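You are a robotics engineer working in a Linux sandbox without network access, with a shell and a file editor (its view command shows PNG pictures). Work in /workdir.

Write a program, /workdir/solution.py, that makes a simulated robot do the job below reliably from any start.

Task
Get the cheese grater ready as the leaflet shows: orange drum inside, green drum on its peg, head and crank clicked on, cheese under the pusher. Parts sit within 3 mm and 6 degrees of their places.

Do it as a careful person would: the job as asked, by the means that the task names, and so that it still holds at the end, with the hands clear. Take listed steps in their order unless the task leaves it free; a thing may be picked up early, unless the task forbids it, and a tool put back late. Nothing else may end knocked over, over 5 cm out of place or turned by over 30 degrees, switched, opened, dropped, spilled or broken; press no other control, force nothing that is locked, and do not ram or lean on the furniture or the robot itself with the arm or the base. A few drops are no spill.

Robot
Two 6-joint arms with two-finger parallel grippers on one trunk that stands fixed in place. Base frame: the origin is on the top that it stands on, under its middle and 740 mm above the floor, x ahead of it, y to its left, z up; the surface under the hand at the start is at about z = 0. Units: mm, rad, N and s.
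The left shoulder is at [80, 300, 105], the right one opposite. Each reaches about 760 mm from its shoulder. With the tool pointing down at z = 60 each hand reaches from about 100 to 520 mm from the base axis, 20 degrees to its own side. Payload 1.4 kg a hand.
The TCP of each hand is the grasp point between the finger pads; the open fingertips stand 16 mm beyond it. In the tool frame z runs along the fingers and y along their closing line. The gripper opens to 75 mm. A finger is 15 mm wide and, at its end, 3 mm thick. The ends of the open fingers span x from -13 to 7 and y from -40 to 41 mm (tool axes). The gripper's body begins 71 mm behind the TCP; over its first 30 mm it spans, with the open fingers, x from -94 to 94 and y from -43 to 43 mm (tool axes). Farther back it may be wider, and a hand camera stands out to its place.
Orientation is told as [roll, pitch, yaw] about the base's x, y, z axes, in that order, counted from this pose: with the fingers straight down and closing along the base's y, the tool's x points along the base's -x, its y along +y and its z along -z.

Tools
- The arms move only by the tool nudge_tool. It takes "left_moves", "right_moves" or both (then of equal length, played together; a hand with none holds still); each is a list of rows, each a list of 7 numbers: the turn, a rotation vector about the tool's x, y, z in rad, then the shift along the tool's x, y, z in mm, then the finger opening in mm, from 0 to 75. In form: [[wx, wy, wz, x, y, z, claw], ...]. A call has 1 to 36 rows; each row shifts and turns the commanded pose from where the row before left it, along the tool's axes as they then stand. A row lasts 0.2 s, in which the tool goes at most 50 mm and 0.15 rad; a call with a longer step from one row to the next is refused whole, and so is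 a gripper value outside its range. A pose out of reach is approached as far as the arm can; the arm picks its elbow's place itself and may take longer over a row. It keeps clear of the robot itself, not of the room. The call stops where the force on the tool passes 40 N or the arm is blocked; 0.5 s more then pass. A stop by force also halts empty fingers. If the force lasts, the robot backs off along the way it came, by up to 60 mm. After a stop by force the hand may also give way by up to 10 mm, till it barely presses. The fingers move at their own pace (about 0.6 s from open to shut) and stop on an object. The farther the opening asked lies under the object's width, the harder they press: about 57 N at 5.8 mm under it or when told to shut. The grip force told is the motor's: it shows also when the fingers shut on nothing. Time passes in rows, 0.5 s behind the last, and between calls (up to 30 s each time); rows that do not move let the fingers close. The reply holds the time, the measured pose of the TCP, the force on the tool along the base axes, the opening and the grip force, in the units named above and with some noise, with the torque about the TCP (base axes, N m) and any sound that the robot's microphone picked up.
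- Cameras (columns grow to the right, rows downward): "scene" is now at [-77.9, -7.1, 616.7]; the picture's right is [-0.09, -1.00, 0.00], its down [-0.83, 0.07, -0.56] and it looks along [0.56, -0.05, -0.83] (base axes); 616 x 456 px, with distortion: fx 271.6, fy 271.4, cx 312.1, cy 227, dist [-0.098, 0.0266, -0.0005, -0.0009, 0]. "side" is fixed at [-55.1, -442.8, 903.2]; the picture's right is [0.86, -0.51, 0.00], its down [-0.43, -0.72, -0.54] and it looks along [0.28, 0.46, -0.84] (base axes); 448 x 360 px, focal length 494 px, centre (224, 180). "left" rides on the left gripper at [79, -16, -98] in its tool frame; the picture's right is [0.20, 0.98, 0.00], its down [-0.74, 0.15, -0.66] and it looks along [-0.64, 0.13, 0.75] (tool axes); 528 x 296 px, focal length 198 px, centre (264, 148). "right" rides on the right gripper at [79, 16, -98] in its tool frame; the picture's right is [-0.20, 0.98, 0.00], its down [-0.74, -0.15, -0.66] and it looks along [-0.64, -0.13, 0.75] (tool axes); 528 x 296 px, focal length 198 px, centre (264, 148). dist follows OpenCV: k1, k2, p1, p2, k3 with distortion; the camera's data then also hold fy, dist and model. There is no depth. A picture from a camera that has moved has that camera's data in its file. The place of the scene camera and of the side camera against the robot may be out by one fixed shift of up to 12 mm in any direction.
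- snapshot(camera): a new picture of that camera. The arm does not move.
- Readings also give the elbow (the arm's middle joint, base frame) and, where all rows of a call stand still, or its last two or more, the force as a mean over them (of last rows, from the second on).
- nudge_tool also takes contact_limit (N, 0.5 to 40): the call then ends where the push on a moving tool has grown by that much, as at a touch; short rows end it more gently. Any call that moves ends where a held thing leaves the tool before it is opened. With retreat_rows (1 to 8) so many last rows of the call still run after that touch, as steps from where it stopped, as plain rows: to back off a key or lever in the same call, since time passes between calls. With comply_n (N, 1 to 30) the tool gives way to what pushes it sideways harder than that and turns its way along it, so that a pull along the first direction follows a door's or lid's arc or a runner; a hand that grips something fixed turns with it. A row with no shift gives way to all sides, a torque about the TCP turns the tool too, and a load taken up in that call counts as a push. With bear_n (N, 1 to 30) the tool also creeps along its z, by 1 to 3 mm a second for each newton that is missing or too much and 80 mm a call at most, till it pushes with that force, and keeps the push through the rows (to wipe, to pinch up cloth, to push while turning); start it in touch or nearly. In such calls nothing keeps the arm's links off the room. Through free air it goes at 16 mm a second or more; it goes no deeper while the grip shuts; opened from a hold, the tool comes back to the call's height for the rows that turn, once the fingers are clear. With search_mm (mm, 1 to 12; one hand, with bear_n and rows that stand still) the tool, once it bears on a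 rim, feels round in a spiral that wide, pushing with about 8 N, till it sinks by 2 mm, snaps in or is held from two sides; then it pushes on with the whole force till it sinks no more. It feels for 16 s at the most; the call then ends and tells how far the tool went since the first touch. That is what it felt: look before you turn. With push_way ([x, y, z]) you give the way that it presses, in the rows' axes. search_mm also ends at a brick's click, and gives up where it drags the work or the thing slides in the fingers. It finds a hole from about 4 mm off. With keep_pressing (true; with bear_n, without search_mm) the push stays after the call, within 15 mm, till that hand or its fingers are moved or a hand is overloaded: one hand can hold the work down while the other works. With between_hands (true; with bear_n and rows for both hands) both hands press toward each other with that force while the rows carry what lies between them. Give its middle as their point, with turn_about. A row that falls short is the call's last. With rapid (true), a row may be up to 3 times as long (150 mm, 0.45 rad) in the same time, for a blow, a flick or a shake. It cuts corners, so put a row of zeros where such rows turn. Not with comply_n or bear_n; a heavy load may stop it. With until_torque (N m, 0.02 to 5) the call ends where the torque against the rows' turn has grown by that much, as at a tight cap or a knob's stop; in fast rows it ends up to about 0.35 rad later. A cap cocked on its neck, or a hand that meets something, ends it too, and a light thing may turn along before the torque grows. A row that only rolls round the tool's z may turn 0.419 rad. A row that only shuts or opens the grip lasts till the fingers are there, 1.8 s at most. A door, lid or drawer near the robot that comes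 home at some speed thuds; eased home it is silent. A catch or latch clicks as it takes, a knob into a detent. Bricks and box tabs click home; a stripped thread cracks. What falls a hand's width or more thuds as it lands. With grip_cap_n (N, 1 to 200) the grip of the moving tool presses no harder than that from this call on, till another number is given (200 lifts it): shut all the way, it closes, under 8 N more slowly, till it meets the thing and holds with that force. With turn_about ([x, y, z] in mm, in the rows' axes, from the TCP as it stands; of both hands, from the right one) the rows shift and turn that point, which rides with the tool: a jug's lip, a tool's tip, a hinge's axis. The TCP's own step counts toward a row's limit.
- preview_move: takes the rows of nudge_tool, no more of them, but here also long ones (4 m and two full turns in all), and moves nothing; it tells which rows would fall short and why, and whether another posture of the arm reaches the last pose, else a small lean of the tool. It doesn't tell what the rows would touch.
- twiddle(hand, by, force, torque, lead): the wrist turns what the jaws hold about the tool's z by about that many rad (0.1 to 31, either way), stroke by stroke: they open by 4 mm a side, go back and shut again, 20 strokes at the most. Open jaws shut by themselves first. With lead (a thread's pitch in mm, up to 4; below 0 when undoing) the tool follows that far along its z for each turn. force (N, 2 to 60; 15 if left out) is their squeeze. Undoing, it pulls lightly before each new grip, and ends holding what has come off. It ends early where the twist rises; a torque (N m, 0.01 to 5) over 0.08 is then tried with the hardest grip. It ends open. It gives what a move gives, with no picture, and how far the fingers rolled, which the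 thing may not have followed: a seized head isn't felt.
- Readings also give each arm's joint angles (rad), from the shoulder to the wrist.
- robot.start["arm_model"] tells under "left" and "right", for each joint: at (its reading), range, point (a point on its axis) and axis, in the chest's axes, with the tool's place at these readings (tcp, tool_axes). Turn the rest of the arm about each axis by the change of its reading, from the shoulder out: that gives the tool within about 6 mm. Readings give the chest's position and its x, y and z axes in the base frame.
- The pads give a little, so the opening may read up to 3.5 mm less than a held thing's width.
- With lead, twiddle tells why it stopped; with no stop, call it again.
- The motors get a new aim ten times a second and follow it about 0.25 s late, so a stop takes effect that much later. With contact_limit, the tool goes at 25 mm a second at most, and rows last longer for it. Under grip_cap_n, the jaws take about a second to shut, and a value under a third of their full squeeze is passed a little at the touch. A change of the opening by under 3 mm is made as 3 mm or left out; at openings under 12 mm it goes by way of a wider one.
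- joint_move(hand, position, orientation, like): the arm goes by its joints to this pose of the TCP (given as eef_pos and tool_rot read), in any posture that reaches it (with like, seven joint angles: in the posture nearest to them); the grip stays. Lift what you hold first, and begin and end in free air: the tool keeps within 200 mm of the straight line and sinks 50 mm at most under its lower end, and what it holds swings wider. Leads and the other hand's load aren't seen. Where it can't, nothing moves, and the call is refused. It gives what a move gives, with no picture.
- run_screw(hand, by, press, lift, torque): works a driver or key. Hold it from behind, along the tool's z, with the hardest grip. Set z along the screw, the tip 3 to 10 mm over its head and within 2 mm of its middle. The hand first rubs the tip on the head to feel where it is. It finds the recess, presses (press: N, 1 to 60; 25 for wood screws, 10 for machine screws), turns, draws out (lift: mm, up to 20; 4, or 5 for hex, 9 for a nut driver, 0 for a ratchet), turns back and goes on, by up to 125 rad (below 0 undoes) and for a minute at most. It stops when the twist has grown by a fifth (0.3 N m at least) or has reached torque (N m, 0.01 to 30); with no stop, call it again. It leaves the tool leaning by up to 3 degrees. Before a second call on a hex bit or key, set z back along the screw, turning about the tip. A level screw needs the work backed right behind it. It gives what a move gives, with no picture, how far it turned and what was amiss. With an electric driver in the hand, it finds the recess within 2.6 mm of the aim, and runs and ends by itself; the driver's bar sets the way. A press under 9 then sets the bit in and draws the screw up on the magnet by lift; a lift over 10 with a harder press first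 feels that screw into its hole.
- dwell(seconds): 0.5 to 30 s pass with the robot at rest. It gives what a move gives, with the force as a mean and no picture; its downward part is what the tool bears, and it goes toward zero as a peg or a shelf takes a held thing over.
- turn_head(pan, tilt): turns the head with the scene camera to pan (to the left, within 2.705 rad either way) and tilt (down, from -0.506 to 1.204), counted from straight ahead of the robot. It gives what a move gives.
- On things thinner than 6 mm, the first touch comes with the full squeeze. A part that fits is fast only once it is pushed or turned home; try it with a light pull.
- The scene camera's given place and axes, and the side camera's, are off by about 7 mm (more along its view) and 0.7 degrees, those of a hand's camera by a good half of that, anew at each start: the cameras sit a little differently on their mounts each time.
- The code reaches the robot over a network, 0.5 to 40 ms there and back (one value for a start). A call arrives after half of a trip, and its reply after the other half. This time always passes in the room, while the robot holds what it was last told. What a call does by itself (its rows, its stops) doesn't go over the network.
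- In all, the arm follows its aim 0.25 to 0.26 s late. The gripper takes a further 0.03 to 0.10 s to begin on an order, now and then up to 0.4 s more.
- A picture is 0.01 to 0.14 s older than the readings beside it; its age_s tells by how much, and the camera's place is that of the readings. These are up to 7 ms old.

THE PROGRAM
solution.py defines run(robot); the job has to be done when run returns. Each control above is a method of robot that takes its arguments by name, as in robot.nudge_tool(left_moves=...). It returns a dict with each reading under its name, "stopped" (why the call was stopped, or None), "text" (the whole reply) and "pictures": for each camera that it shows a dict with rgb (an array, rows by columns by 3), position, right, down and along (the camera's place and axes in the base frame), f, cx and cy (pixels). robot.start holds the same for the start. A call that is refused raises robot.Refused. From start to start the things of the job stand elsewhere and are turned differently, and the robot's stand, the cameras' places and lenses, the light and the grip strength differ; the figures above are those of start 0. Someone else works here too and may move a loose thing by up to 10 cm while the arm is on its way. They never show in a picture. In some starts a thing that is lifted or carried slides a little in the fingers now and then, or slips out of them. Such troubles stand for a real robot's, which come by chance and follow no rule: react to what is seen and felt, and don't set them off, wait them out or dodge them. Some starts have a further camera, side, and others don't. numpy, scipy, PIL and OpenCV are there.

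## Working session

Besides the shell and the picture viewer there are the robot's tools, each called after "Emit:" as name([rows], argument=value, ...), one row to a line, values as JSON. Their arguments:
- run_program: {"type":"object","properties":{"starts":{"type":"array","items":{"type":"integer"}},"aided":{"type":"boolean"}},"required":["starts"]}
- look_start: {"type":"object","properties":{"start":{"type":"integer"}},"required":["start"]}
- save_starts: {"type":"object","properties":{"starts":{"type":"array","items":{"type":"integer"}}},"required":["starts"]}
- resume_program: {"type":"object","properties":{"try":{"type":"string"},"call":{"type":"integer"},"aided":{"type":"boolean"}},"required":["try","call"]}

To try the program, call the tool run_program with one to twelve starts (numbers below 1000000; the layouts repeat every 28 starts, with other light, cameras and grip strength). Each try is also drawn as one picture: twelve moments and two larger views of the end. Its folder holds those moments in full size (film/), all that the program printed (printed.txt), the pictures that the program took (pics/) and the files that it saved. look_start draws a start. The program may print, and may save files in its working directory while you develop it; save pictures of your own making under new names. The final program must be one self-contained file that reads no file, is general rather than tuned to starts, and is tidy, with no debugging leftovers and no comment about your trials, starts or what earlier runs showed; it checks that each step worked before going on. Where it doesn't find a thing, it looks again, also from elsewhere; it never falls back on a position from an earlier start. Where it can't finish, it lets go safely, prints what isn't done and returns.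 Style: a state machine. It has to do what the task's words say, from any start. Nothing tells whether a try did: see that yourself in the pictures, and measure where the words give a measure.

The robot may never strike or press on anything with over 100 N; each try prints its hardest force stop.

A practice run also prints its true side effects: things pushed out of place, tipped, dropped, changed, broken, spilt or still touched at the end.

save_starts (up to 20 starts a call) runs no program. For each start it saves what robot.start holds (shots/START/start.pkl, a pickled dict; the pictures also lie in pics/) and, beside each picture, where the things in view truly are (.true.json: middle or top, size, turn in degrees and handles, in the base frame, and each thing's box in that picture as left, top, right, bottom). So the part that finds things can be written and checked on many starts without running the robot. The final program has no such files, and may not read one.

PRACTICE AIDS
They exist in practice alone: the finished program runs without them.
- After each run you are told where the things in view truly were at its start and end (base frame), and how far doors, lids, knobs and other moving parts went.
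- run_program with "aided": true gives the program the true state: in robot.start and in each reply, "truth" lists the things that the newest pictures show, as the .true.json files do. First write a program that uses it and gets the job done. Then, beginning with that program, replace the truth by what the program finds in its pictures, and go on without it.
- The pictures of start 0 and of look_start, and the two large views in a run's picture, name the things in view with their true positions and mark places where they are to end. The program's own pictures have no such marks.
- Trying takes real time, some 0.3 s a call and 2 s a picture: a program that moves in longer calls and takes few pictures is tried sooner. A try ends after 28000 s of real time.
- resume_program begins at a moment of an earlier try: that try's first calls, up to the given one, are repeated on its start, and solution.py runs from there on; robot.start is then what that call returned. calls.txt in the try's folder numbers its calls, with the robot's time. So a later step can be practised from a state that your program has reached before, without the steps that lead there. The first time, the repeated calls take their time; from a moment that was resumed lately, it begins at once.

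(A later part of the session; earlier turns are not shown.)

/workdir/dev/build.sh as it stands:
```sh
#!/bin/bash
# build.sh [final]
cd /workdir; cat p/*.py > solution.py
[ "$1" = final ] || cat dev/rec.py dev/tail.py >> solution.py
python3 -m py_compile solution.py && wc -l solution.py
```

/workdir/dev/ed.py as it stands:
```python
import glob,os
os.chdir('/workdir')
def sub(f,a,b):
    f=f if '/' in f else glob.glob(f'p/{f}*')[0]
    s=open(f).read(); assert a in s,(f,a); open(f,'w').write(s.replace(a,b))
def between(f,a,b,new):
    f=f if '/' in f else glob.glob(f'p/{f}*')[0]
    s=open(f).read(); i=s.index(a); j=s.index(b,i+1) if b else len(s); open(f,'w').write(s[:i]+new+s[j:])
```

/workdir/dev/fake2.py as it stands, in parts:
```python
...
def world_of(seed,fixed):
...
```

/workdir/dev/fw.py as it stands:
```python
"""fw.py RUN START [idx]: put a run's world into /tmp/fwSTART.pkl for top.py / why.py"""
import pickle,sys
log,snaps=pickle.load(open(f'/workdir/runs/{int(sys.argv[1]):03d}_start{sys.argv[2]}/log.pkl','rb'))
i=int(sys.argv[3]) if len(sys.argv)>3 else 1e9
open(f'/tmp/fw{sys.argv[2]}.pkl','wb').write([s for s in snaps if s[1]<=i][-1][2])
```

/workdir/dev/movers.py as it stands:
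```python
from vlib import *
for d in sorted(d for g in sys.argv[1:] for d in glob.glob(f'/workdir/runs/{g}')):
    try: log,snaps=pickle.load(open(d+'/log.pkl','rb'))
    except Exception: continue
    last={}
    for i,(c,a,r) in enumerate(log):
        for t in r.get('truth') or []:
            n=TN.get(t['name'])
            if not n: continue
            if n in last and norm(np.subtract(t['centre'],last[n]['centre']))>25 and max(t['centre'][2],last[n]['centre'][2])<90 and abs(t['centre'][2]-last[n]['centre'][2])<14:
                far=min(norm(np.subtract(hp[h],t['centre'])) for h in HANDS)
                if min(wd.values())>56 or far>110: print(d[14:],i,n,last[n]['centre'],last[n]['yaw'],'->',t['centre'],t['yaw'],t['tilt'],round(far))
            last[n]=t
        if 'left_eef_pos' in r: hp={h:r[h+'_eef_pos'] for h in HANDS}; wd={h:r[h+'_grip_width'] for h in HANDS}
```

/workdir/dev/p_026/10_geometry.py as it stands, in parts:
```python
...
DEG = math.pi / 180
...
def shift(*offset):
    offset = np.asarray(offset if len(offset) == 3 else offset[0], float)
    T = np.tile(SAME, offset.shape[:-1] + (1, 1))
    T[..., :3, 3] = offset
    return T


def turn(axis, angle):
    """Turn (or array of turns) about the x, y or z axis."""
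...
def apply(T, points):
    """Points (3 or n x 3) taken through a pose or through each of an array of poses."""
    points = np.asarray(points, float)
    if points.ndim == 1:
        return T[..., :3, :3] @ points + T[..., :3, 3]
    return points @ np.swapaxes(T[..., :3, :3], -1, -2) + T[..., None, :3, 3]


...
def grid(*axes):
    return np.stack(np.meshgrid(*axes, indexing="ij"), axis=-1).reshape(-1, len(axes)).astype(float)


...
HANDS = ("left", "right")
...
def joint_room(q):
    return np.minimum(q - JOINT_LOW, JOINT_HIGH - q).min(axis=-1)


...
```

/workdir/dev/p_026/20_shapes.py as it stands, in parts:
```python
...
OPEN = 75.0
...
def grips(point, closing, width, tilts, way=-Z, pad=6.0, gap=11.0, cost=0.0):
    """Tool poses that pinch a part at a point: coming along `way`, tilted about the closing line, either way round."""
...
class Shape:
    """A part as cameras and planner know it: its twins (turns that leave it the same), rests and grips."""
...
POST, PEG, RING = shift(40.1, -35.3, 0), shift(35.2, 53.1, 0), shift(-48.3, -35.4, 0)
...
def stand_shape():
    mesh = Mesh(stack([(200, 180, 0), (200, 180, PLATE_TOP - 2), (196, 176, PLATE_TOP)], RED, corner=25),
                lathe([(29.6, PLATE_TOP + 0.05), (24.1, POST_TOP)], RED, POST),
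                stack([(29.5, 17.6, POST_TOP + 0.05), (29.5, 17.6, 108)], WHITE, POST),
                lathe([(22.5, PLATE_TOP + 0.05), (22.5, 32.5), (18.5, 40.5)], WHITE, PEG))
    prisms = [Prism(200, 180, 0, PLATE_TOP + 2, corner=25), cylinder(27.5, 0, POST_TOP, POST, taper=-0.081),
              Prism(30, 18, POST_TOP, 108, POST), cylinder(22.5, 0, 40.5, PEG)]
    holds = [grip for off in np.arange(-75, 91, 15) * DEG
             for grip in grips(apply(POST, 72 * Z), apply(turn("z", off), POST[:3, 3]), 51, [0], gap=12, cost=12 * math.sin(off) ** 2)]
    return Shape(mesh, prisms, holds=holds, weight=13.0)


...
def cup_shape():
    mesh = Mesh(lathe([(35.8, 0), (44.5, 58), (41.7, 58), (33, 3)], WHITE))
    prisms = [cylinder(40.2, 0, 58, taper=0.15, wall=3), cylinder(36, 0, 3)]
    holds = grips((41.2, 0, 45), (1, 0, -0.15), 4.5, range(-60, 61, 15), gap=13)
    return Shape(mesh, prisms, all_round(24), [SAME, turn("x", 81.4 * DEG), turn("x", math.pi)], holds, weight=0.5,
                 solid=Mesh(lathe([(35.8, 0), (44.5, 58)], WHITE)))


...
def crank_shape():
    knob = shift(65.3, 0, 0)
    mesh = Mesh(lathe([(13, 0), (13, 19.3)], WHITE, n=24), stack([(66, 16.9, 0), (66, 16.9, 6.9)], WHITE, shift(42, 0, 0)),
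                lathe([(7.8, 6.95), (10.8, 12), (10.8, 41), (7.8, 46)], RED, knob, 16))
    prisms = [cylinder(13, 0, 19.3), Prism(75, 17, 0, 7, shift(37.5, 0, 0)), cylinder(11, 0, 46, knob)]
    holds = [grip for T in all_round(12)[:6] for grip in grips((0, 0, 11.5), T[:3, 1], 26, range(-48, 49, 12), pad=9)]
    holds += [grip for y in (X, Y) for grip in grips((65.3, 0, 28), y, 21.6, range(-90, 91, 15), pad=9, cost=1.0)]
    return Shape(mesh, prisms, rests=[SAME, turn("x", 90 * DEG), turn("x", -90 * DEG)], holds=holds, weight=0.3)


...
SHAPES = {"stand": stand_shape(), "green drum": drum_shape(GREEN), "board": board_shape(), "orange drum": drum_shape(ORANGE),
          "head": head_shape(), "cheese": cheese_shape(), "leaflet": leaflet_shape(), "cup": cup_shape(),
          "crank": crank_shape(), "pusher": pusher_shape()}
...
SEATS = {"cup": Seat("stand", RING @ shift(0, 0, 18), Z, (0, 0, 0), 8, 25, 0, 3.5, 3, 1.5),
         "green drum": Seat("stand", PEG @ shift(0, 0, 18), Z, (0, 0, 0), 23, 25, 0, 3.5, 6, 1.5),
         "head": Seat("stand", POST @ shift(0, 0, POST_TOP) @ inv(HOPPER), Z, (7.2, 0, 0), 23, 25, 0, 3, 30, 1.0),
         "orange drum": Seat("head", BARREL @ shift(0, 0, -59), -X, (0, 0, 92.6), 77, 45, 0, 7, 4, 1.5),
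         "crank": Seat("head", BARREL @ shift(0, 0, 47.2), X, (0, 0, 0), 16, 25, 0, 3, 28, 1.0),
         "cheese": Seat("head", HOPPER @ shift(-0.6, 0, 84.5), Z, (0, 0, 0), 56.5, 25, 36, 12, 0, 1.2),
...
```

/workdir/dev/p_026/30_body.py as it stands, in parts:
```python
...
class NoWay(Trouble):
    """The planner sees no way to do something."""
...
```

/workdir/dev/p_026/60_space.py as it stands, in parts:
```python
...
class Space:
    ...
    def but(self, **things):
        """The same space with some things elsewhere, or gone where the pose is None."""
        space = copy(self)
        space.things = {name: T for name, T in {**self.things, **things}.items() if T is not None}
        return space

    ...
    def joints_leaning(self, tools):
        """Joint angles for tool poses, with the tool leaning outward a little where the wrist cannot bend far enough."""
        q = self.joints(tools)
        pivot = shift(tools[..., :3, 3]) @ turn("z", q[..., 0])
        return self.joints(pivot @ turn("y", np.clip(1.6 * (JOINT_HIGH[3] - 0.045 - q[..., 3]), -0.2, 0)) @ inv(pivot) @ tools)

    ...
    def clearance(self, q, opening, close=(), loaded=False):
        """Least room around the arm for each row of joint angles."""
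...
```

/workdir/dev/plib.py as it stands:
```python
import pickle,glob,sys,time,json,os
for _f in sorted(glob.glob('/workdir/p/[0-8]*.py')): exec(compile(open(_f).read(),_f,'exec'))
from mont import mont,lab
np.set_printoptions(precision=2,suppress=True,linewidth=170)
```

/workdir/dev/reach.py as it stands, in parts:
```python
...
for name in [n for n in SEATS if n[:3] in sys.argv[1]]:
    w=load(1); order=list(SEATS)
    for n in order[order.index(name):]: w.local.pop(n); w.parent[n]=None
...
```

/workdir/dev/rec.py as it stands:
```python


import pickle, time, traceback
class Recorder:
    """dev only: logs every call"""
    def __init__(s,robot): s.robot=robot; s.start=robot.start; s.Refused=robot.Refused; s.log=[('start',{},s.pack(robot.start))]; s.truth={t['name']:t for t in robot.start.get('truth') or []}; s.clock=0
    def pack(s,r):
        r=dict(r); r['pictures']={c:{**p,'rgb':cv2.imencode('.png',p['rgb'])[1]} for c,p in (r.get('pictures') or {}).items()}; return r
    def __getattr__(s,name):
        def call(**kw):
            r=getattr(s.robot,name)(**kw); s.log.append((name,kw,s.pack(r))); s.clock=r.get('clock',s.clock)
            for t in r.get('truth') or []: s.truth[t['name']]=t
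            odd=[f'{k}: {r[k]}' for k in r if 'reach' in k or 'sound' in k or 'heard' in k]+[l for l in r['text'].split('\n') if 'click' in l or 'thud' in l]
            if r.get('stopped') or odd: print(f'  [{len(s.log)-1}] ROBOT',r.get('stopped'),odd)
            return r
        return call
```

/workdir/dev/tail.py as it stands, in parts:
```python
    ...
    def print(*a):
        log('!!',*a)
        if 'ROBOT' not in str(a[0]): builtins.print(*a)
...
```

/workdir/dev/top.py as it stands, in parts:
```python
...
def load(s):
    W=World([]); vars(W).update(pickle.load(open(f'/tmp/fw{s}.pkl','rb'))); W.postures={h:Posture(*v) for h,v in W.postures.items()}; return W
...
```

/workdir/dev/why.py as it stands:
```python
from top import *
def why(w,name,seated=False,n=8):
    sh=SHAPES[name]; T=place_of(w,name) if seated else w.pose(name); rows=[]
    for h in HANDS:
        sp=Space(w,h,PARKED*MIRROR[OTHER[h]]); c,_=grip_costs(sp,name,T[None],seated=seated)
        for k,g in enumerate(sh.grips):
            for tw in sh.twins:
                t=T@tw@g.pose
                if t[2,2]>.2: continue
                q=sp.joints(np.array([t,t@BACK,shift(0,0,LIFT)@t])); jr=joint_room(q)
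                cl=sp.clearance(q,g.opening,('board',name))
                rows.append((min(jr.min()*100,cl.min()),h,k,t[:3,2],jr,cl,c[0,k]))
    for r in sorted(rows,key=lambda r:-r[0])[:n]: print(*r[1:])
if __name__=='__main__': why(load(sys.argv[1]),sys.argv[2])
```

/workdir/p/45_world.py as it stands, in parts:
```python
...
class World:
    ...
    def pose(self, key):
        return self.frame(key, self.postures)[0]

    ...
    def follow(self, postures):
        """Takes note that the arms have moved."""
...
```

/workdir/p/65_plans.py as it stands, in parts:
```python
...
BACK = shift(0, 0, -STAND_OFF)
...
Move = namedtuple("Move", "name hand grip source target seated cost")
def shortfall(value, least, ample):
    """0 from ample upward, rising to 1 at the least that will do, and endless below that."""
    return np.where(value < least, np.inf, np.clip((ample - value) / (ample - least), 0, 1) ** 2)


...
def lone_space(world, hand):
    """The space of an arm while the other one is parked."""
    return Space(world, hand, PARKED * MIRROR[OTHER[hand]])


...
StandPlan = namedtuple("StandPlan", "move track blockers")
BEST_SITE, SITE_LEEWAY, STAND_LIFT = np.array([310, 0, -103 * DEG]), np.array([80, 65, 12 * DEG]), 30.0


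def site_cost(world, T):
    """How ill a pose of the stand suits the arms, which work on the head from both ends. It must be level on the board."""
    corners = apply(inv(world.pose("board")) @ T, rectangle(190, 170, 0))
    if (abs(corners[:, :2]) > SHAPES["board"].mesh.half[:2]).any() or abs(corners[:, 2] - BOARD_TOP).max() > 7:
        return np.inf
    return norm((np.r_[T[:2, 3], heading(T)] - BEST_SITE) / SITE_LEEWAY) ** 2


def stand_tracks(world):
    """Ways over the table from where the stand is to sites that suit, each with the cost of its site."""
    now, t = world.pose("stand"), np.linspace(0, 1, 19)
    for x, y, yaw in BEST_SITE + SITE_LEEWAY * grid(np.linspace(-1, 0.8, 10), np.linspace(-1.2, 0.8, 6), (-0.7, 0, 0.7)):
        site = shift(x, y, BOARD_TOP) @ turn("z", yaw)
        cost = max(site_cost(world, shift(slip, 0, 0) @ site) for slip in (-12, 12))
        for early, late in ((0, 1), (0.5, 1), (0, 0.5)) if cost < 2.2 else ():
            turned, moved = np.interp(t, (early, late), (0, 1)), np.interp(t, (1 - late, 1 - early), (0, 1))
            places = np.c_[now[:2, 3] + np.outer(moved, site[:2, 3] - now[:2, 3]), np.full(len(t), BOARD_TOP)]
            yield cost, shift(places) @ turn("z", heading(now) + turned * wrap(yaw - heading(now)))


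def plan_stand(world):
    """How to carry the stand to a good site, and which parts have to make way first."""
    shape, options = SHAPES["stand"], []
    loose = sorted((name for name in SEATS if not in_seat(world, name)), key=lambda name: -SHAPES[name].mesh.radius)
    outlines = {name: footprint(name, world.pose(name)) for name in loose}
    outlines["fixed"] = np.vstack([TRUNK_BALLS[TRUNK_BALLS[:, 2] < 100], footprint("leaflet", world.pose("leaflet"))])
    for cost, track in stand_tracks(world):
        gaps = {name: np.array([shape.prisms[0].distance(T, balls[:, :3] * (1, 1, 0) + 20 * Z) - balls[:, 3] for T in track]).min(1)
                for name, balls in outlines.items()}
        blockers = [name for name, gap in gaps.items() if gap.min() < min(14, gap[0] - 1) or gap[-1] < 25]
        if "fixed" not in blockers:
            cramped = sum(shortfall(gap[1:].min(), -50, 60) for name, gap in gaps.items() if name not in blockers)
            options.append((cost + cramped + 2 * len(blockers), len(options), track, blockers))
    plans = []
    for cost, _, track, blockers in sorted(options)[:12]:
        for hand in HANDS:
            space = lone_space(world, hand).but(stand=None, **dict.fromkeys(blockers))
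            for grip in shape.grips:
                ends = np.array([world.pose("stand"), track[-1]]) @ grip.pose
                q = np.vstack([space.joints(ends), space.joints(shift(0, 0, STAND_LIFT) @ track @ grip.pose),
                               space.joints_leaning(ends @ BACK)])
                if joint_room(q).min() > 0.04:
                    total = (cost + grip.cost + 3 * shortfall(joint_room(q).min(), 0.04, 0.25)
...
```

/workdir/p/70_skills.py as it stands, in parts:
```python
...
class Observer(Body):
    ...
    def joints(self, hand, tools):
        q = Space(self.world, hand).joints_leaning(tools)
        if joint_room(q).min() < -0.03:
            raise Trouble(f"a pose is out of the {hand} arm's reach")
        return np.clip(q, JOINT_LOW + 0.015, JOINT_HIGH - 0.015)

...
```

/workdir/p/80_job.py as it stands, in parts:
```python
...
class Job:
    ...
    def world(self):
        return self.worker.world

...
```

View /workdir/dev/v.png

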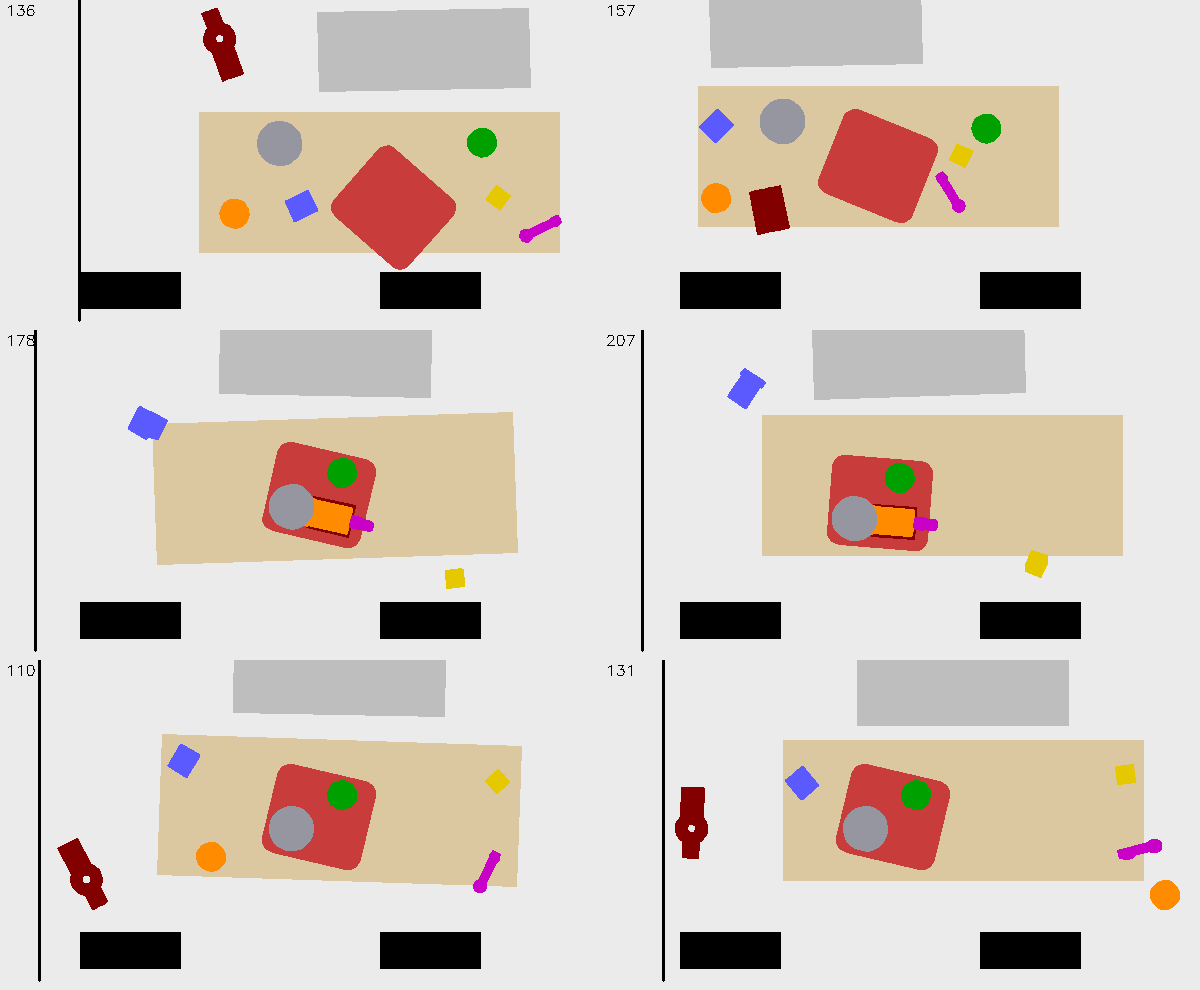

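```bash
cd /workdir/dev && cat > e2.py <<'EOF'
from ed import *
sub('20','''51, [0], gap=12, cost=12 * math.sin(off) ** 2)]''','''51, (-15, 0, 15), gap=12,
                               cost=12 * math.sin(off) ** 2)]''')
between('65','''    plans = []
    for cost, _, track, blockers in sorted(options)[:12]:''',None,'''    for length in (TRACK_POSES, TRACK_POSES // 2):
        best, least = None, np.inf
        for cost, _, track, blockers in sorted(options)[:12]:
            for hand in HANDS if site_cost(world, track[length - 1]) < np.inf else ():
                space = lone_space(world, hand).but(stand=None, **dict.fromkeys(blockers))
                costs = cost + carrying_costs(space, world.pose("stand"), track[:length], least - cost)
                if costs.min() < least:
                    least, grip = costs.min(), shape.grips[costs.argmin()]
                    move = Move("stand", hand, grip, world.pose("stand"), track[length - 1], False, least)
                    best = StandPlan(move, track[:length], blockers)
        if best:
            return best
    raise NoWay("no way to move the stand")


''')
sub('65','''def plan_stand(world):
    """How to carry the stand to a good site, and which parts have to make way first."""''','''def carrying_costs(space, start, track, most):
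    """For each grip, the cost of carrying the stand along a track. Those that cost too much anyway are not checked."""
    holds = SHAPES["stand"].grips
    poses = np.array([grip.pose for grip in holds])[:, None]
    ends = np.array([start, track[-1]]) @ poses
    q = np.hstack([space.joints(ends), space.joints(shift(0, 0, STAND_LIFT) @ track @ poses), space.joints_leaning(ends @ BACK)])
    costs = [grip.cost for grip in holds] + 3.5 * shortfall(joint_room(q).min(1), 0.025, 0.25)
    for k in np.argsort(costs):
        costs[k] += 4 * shortfall(space.clearance(q[k], OPEN).min(), 4, 28) if costs[k] < most else np.inf
        most = min(most, costs[k])
    return costs


def plan_stand(world):
    """How to carry the stand to a good site, or else half of the way, and which parts have to make way first."""''')
sub('65','''BEST_SITE, SITE_LEEWAY, STAND_LIFT = np.array([310, 0, -103 * DEG]), np.array([80, 65, 12 * DEG]), 30.0
''','''BEST_SITE, SITE_LEEWAY = np.array([310, 0, -103 * DEG]), np.array([80, 65, 12 * DEG])
STAND_LIFT, TRACK_POSES = 30.0, 19
''')
sub('65','np.linspace(0, 1, 19)','np.linspace(0, 1, TRACK_POSES)')
EOF
python3 e2.py; export OMP_NUM_THREADS=1; python3 - <<'EOF'
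from top import *
print(len(SHAPES['stand'].grips))
for s in (136,157):
    w=load(s); t=time.time()
    try: p=plan_stand(w); print(s,p.move.hand,p.move.cost,len(p.track),p.blockers,p.move.grip.pose[:3,2],time.time()-t)
    except NoWay as e: print(e)
for s in range(28):
    w=world_of(s,[]); w.follow(load(136).postures); t=time.time()
    p=plan_stand(w); print(s,p.move.hand,round(p.move.cost,1),len(p.track),p.blockers,p.move.grip.pose[:3,2],round(p.move.grip.cost,1),round(time.time()-t,1))
EOF
cat cmp.out
```

```text
72
136 right 9.257003681725559 19 ['cup', 'pusher'] [ 0.  0. -1.] 1.2945959568023682
157 right 3.7405421430884265 19 [] [ 0.17  0.19 -0.97] 1.4841573238372803
0 right 3.6 19 [] [ 0.11  0.23 -0.97] 0.8 1.1
1 right 4.7 19 ['green drum'] [-0.17 -0.19 -0.97] 0.0 1.2
2 right 5.3 19 ['head', 'cup'] [-0.17 -0.19 -0.97] 0.0 1.5
3 right 4.0 19 ['head', 'cup'] [ 0.  0. -1.] 0.0 1.4
4 right 4.9 19 ['head', 'cup'] [-0.17 -0.19 -0.97] 0.0 1.4
5 right 3.0 19 ['head'] [ 0.  0. -1.] 0.0 1.1
6 right 5.8 19 ['head', 'cup'] [-0.17 -0.19 -0.97] 0.0 1.2
7 right 6.5 19 ['cup', 'pusher'] [ 0.  0. -1.] 0.0 1.2
8 right 4.4 19 ['cup', 'pusher'] [-0.17 -0.19 -0.97] 0.0 1.4
9 right 2.5 19 [] [ 0.17  0.19 -0.97] 0.0 1.2
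10 right 1.7 19 [] [-0.17 -0.19 -0.97] 0.0 1.2
11 right 6.4 19 ['head', 'cup'] [-0.17 -0.19 -0.97] 0.0 1.4
12 left 4.3 19 ['head', 'cup'] [ 0.17  0.19 -0.97] 0.0 1.4
13 right 5.0 19 ['head', 'cup'] [ 0.  0. -1.] 0.0 1.3
14 right 3.4 19 ['crank'] [ 0.11  0.23 -0.97] 0.8 1.1
15 right 2.7 19 ['green drum'] [ 0.  0. -1.] 0.0 1.3
16 right 3.6 19 ['cup'] [-0.17 -0.19 -0.97] 0.0 1.1
17 left 1.1 19 [] [ 0.17  0.19 -0.97] 0.0 1.1
18 right 3.0 19 ['cup'] [ 0.  0. -1.] 0.0 1.3
19 right 3.4 19 ['cup'] [ 0.  0. -1.] 0.0 1.2
20 right 0.3 19 [] [-0.17 -0.19 -0.97] 0.0 1.3
21 right 1.3 19 [] [-0.17 -0.19 -0.97] 0.0 1.5
22 left 0.8 19 [] [ 0.17  0.19 -0.97] 0.0 1.1
23 right 4.8 19 ['head', 'cup'] [-0.17 -0.19 -0.97] 0.0 1.2
24 right 5.2 19 ['head', 'cup'] [-0.22 -0.14 -0.97] 0.8 1.2
25 right 1.8 19 [] [ 0.  0. -1.] 0.0 1.3
26 right 3.1 19 ['cup'] [ 0.  0. -1.] 0.0 1.4
27 right 7.1 19 ['orange drum', 'cup'] [ 0.17  0.19 -0.97] 0.0 1.4
```

```bash
cd /workdir/dev && cat > e3.py <<'EOF'
from ed import *
between('20','''    holds = [grip for off in np.arange(-75, 91, 15) * DEG''','''    return Shape(mesh, prisms, holds=holds, weight=13.0)''','''    holds = [grip for off, tilt in grid(np.arange(-75, 91, 15) * DEG, (-15, 0, 15))
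             for grip in grips(apply(POST, 72 * Z), apply(turn("z", off), POST[:3, 3]), 51, [tilt], gap=12,
                               cost=12 * math.sin(off) ** 2 + abs(tilt) / 5)]
''')
EOF
python3 e3.py; export OMP_NUM_THREADS=1; cat cmp.out; python3 fw.py 25 1; cp /tmp/fw1.pkl /tmp/fwR.pkl; sed -i "s/w=load(1)/w=load('R')/" reach.py; time python3 reach.py hea,che,cup,cra 300
```

```text
cup 0.23
head 0.013333333333333334
crank 0.1
cheese 0.04666666666666667
real	0m47.370s
user	0m40.177s
sys	0m2.673s
```

View /workdir/dev/v.png

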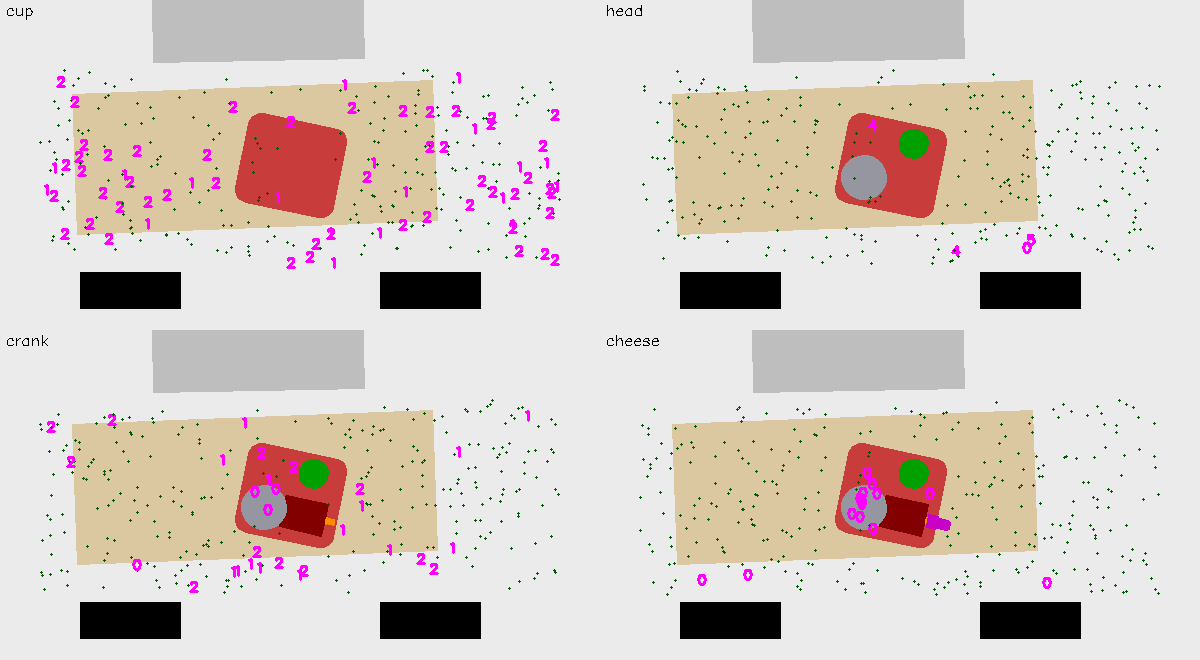

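```bash
cd /workdir && for d in runs/0{1[6-9],2[0-6]}_*; do t=$(grep -E "^(take|fit|set_aside|release|choose|survey|recover|finish):|Not done" $d/printed.txt 2>/dev/null | cut -c1-60 | tr '\n' ';' | cut -c1-260); [ -n "$t" ] && echo "$(basename $d) $t"; done | tail -70; cat dev/cmp.out
```

```text
018_start10 take: stopped in row 8 (right hand): the held thing left the;Not done: green drum, head, orange drum, crank, cheese, push;
018_start3 fit: the head does not go in;Not done: green drum, head, orange drum, crank, cheese, push;
018_start5 fit: the head does not go in;Not done: head, orange drum, crank, cheese, pusher;
019_start10 fit: a pose is out of the left arm's reach;release: stopped in row 7 (left hand): the held thing left t;choose: no way to move the stand;choose: no way to move the stand;Not done: head, orange drum, crank, cheese, pusher;
019_start3 fit: the stand is not where it was;set_aside: stopped in row 13 (left hand): the arm was blocke;recover: stopped in row 1 (left hand): the force on the tool;survey: no free way for the left arm;finish: no free way for the left arm;Not done: head, orange drum, 
019_start5 fit: the head does not go home;fit: the stand is not where it was;fit: the stand is not where it was;set_aside: stopped in row 28 (left hand): the arm was blocke;Not done: cup, green drum, head, orange drum, crank, cheese,;
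019_start7 fit: the stand is not where it was;release: stopped in row 5 (left hand): the held thing left t;survey: not found: green drum, head, stand;survey: not found: head, stand;Not done: cup, green drum, head, orange drum, crank, cheese,;
020_start10 take: stopped in row 8 (left hand): the held thing left the ;release: the orange drum is not where it was;fit: the head is not where it was;survey: not found: crank, head, orange drum, stand;Not done: cup, green drum, head, orange drum, crank, cheese,;
020_start3 take: the cheese is not where it was;fit: the cheese does not go home;
020_start5 fit: the orange drum does not go home;take: the fingers missed the crank;take: the fingers missed the crank;take: the fingers missed the crank;Not done: crank, cheese, pusher;
020_start7 set_aside: a pose is out of the right arm's reach;take: stopped in row 6 (right hand): the held thing left the;take: the fingers missed the crank;fit: the head is not where it was;Not done: orange drum, cheese, pusher;
022_start17 take: the orange drum is not where it was;fit: stopped in row 7 (left hand): the held thing left the t;
022_start20 take: the fingers do not get round the head;
022_start5 fit: no free way for the left arm;take: stopped in row 6 (left hand): the held thing left the ;
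022_start8 set_aside: stopped in row 28 (right hand): the held thing le;
022_start9 take: the cheese is not where it was;
023_start20 take: the cup is not where it was;
023_start8 fit: stopped in row 35 (right hand): the arm was blocked; th;
023_start9 take: the cheese is not where it was;
025_start1 choose: no way to grip and place the cheese;choose: no way to grip and place the cheese;choose: no way to grip and place the cheese;choose: no way to grip and place the cheese;choose: no way to grip and place the cheese;choose: no way to grip and place the che
025_start11 survey: not found: cheese;
025_start14 release: the stand is not where it was;
025_start15 take: the cup is not where it was;
025_start16 fit: the crank does not go home;take: the cheese is not where it was;
025_start18 take: the cup is not where it was;
025_start4 take: the crank is not where it was;
025_start6 fit: stopped in row 7 (right hand): the held thing left the ;
025_start7 set_aside: a pose is out of the right arm's reach;
026_start1 take: the cup is not where it was;
026_start12 take: stopped in row 8 (left hand): the held thing left the ;fit: stopped in row 7 (right hand): the held thing left the ;choose: no way to grip and place the head;choose: no way to grip and place the head;choose: no way to grip and place the head;choose: no w
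026_start22 fit: the orange drum does not go home;fit: the orange drum does not go home;
026_start24 fit: stopped in row 10 (right hand): the held thing left the;
026_start3 take: the cheese is not where it was;
== exec(open("/workdir/dev/p_026/45_world.py").read()); import sys; sys.modules["rlib"].World=World
cup          mouth,inside,after,tilt,hosttilt,aside,ang: mean [0.7 0.9 0.8 0.3 0.3 0.7 0.4] max [1.2 1.6 1.4 0.4 0.4 1.2 0.6]
green drum   mouth,inside,after,tilt,hosttilt,aside,ang: mean [0.8 0.8 0.7 0.8 0.2 1.2 0.7] max [1.4 1.1 1.4 0.9 0.4 2.3 1. ]
head         mouth,inside,after,tilt,hosttilt,aside,ang: mean [1.  1.8 1.1 0.3 0.2 1.  0.8] max [2.7 4.4 3.  0.6 0.4 2.5 1.4]
crank        mouth,inside,after,tilt,hosttilt,aside,ang: mean [0.8 1.3 1.1 2.  0.5 1.2 2.2] max [1.8 1.9 1.8 5.4 1.3 4.2 3.3]
cheese       mouth,inside,after,tilt,hosttilt,aside,ang: mean [0.7 1.2 2.  0.  0.3 1.1 0.4] max [1.5 1.7 3.2 0.  0.8 2.  0.6]
pusher       mouth,inside,after,tilt,hosttilt,aside,ang: mean [0.9 1.  0.9 0.6 0.4 0.8 1.6] max [2.4 1.4 1.5 2.6 0.8 1.5 2.3]
== pass
cup          mouth,inside,after,tilt,hosttilt,aside,ang: mean [0.7 0.9 0.8 0.3 0.3 0.7 0.4] max [1.2 1.6 1.4 0.4 0.4 1.2 0.6]
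green drum   mouth,inside,after,tilt,hosttilt,aside,ang: mean [0.8 0.9 0.7 0.6 0.2 0.7 0.5] max [1.4 1.3 1.4 0.8 0.4 1.4 0.8]
head         mouth,inside,after,tilt,hosttilt,aside,ang: mean [1.  1.6 0.8 0.4 0.2 0.4 0.7] max [2.9 3.6 2.1 0.7 0.3 0.9 1.4]
crank        mouth,inside,after,tilt,hosttilt,aside,ang: mean [0.8 1.3 1.2 1.2 0.3 0.8 1.5] max [1.8 1.8 1.8 3.7 0.9 2.5 4. ]
cheese       mouth,inside,after,tilt,hosttilt,aside,ang: mean [0.7 1.1 1.9 0.  0.2 1.1 0.5] max [1.3 1.5 3.3 0.  0.6 2.  1.2]
pusher       mouth,inside,after,tilt,hosttilt,aside,ang: mean [0.7 0.8 0.8 0.7 0.3 0.9 1.5] max [1.8 1.3 1.4 2.7 0.5 1.4 2.3]
```

```bash
cd /workdir/dev && export OMP_NUM_THREADS=1; for s in 178 207; do python3 why.py $s cheese; python3 -c "
from top import *
print(load($s).pose('cheese'))"; done; for s in 110 131; do python3 why.py $s head | head -4; done
```

```text
right 7 [-0.02  0.17 -0.98] [0.37 0.12 0.17] [-1.12 17.58  8.98] inf
right 1 [-0.64 -0.06 -0.77] [0.26 0.02 0.07] [-1.76 20.66  1.89] inf
right 6 [ 0.  0. -1.] [0.38 0.13 0.19] [-2.12  8.05  4.5 ] inf
right 8 [-0.03  0.34 -0.94] [0.34 0.1  0.13] [-2.17 20.29  9.72] inf
right 10 [-0.64 -0.06 -0.77] [ 0.22 -0.01  0.03] [-2.38 13.85 -1.97] inf
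right 9 [-0.05  0.5  -0.87] [0.3  0.06 0.1 ] [-5.3  17.22  9.93] inf
right 0 [-0.5  -0.05 -0.87] [0.33 0.09 0.13] [-5.46 14.26 -2.19] inf
right 0 [-0.05  0.5  -0.87] [0.35 0.11 0.15] [-6.93 11.2   7.25] inf
[[   0.99   -0.1     0.    142.51]
 [   0.1     0.99    0.   -349.74]
 [   0.      0.      1.      0.  ]
 [   0.      0.      0.      1.  ]]
right 1 [-0.27  0.24 -0.93] [0.28 0.04 0.09] [ 1.89 19.24  8.13] 19.382035080527526
right 2 [-0.42  0.29 -0.86] [ 0.2  -0.04  0.01] [14.43 26.22 13.62] 6.107151307839773
right 11 [-0.42  0.29 -0.86] [ 0.18 -0.06 -0.01] [ 3.75 18.52  5.83] inf
right 0 [-0.11  0.19 -0.98] [0.36 0.11 0.16] [-7.33  8.62  5.27] inf
right 10 [-0.27  0.24 -0.93] [0.25 0.01 0.05] [-8.64 11.66  0.1 ] inf
right 3 [-0.56  0.32 -0.76] [ 0.11 -0.12 -0.07] [17.43 29.47 15.74] inf
right 12 [-0.56  0.32 -0.76] [ 0.1  -0.13 -0.08] [ 6.91 21.92  8.29] inf
right 0 [ 0.15 -0.46 -0.87] [0.4  0.11 0.18] [-18.21 -18.12  -7.85] inf
[[   0.86    0.35   -0.37  178.94]
 [  -0.37    0.93    0.   -312.85]
 [   0.35    0.14    0.93    7.7 ]
 [   0.      0.      0.      1.  ]]
left 116 [ 0.  0. -1.] [0.48 0.23 0.29] [-15.65 -15.53 -15.56] inf
left 115 [ 0.3   0.16 -0.94] [0.62 0.4  0.49] [-16.85   2.6   -0.11] inf
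left 77 [ 0.3   0.16 -0.94] [0.61 0.63 0.71] [-17.27  -7.77 -17.27] inf
right 115 [ 0.3   0.16 -0.94] [-0.19 -0.19 -0.19] [3.27 1.55 3.15] inf
left 2 [-0.17  0.01 -0.98] [0.28 0.04 0.11] [-13.17 -12.8  -13.17] inf
left 1 [ 0. -0. -1.] [0.48 0.25 0.31] [-13.59 -13.59 -13.59] inf
left 78 [ 0. -0. -1.] [0.48 0.25 0.31] [-14.16 -14.16 -14.16] inf
left 0 [ 0.17 -0.01 -0.98] [0.68 0.45 0.5 ] [-14.01 -14.38 -14.01] inf
```

```bash
cd /workdir/dev && export OMP_NUM_THREADS=1; python3 - <<'EOF'
from top import *
r=[]
for s in range(28):
    w=world_of(s,[])
    for n in SEATS:
        c=apply(w.local[n],SHAPES[n].mesh.centre)
        r.append((w.walls[0+1]-c[1],c[0],c[1],s,n))
print(*[f'{a:.0f} {s} {n};' for a,_,_,s,n in sorted(r)[:14]])
print(*[f'{x:.0f},{y:.0f} {s} {n};' for a,x,y,s,n in sorted(r,key=lambda r:r[1])[:14]])
print(*[f'{x:.0f},{y:.0f} {s} {n};' for a,x,y,s,n in sorted(r,key=lambda r:-r[1])[:8]])
EOF
python3 movers.py 2>/dev/null | tail -20
```

```text
96 26 head; 123 19 head; 155 16 orange drum; 155 9 orange drum; 161 22 orange drum; 174 21 orange drum; 174 13 pusher; 187 16 pusher; 190 12 pusher; 201 27 pusher; 237 25 pusher; 243 20 orange drum; 244 3 orange drum; 246 14 orange drum;
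102,128 20 head; 107,161 6 orange drum; 111,163 0 orange drum; 135,46 2 pusher; 139,144 17 pusher; 145,270 9 pusher; 152,113 7 head; 153,-139 0 cheese; 158,209 7 orange drum; 160,-384 7 crank; 165,512 22 orange drum; 175,-226 1 cheese; 176,-233 20 cheese; 177,409 21 orange drum;
560,329 14 orange drum; 552,293 25 orange drum; 537,148 8 head; 535,232 26 pusher; 469,-443 19 crank; 467,288 21 head; 464,401 22 head; 462,-346 10 cheese;
```

```bash
cd /workdir/dev && cat > e4.py <<'EOF'
from ed import *
sub('20','y, 21.6, range(-90, 91, 15), pad=9, cost=1.0)]','y, 21.6, range(-135, 136, 15), pad=9, cost=1.0)]')
sub('20','4.5, range(-60, 61, 15), gap=13)','4.5, range(-75, 76, 15), gap=13)')
EOF
python3 e4.py; export OMP_NUM_THREADS=1; (FULL=1 python3 reach.py cup,cra,gre 100 v1.png &  FULL=1 python3 reach.py hea,ora,pus 100 v2.png; wait); python3 -c "
import cv2,numpy as np
a,b=cv2.imread('v1.png'),cv2.imread('v2.png')
a[330:,600:]=b[330:,:600]; cv2.imwrite('v.png',np.vstack([a,b[:330]]))"
```

```text
cup 0.27
head 0.02
green drum 0.03
crank 0.09
orange drum 0.03
pusher 0.01
```

View /workdir/dev/v.png

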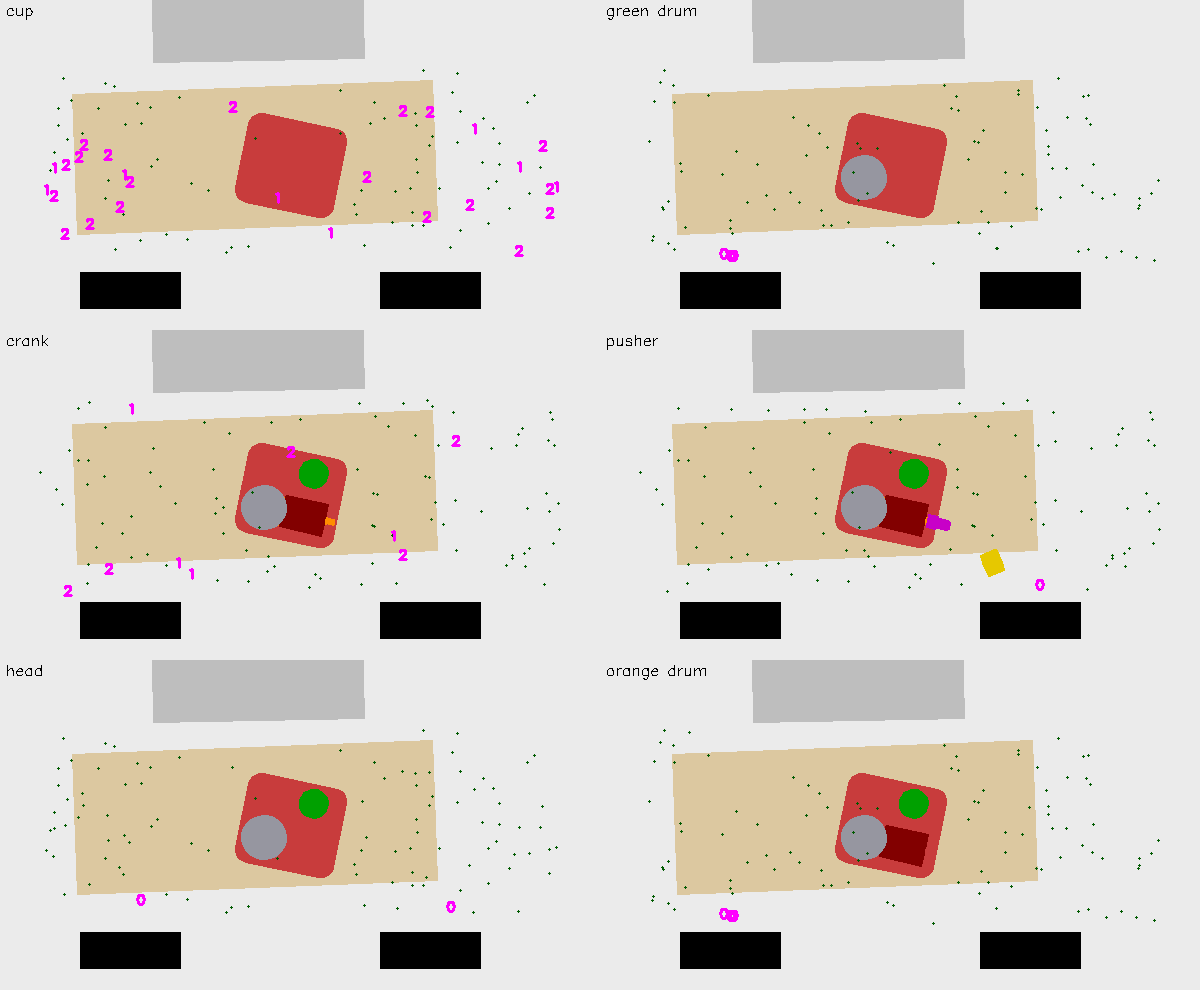

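```bash
cd /workdir && bash dev/build.sh && cp -r p dev/p_027 && cat dev/tail.py | head -60; cd dev; export OMP_NUM_THREADS=1; (nohup python3 fake.py > fake.out 2>&1 &)
```

```text
2221 solution.py


# ---- dev only
np.set_printoptions(precision=1,suppress=True,linewidth=200)
TN={'grater stand':'stand','catch cup':'cup','coarse drum':'orange drum','fine drum':'green drum','cheddar cube':'cheese','food pusher':'pusher','grater head':'head','grater crank':'crank','short beech board':'board','cheese grater leaflet':'leaflet'}
NT={v:k for k,v in TN.items()}
def fmt(v): return '('+' '.join(f'{x:.1f}' for x in np.ravel(v))+')'
MOST_TROUBLES=6
def run(robot):
    import builtins,sys
    global print
    F=open('trace.txt','w'); rec=Recorder(robot); snaps=[]; t0=time.process_time()
    def log(*a): builtins.print(*a,file=F,flush=True)
    def print(*a):
        log('!!',*a)
        if 'ROBOT' not in str(a[0]): builtins.print(*a)
    def versus(w,n):
        t=rec.truth.get(NT[n]); s=''
        if n not in w.local: return ' unknown'
        T=w.pose(n); c=apply(T,SHAPES[n].mesh.centre)
        if n in SEATS and SEATS[n].host in w.local:
            a,o=standing_out(w,n); ang=SHAPES[n].mismatch(T,place_of(w,n))[1]/DEG
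            if norm(a)<25 and o<150:
                s+=f' aside{fmt(a)} out {o:.1f} ang {ang:.1f}'
                h=rec.truth.get(NT[SEATS[n].host])
                if t and h:
                    H=shift(h['centre'])@turn('z',h['yaw']*DEG)@shift(-SHAPES[SEATS[n].host].mesh.centre)
                    s+=' TRUE'+fmt(t['centre']-apply(H@SEATS[n].pose,SHAPES[n].mesh.centre))
        if t:
            per={'board':180,'pusher':180,'cheese':90}.get(n,360)
            dy=0 if SHAPES[n].round else (heading(T)/DEG-t['yaw']+per/2)%per-per/2
            tilt=angle_between(T[:3,2],Z)/DEG if n!='cheese' else math.acos(min(1,abs(T[2,:3]).max()))/DEG
            s+=f' err{fmt(c-t["centre"])} dyaw {dy:.1f} tilt {tilt:.1f}/{t["tilt"]:.0f}'
        return s
    def snap(tag,pictures):
        snaps.append((tag,len(rec.log)-1,pickle.dumps({**vars(job.world),'postures':{h:tuple(p) for h,p in job.world.postures.items()}}),
                      [(p.camera,p.index,{h:tuple(v) for h,v in p.postures.items()}) for p in pictures]))
    pi=Picture.__init__
    def pinit(self,*a): pi(self,*a); self.index=len(rec.log)-1
    Picture.__init__=pinit
    up=World.update
    def update(self,pictures,watched):
        snap('before '+','.join(watched),pictures); sc=up(self,pictures,watched); snap('after',pictures)
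        low=' '.join(f'{n}:{s.share:.2f}/{s.count:.0f}' for n,s in sc.items() if n not in watched and s.count>25 and s.share<.4)
        for k,n in enumerate(watched): log(f'  [{len(rec.log)-1}] {n} {sc[n].share:.2f}/{sc[n].count:.0f}'+versus(self,n)+(' LOW '+low if low and not k else ''))
        return sc
    World.update=update
    fe=find_everything
    def fe2(f,p):
        job.worker.world=w=fe(f,p); snap('after',p)
        for n in SHAPES: log('  found',n,versus(w,n))
        log('  walls',w.walls)
        return w
    globals()['find_everything']=fe2
    def wrapm(cls,name,pre):
        f=getattr(cls,name)
        def g(self,*a,**k):
            pre(self,*a,**k); return f(self,*a,**k)
        g.__name__=name; setattr(cls,name,g)
    def state(name):
```

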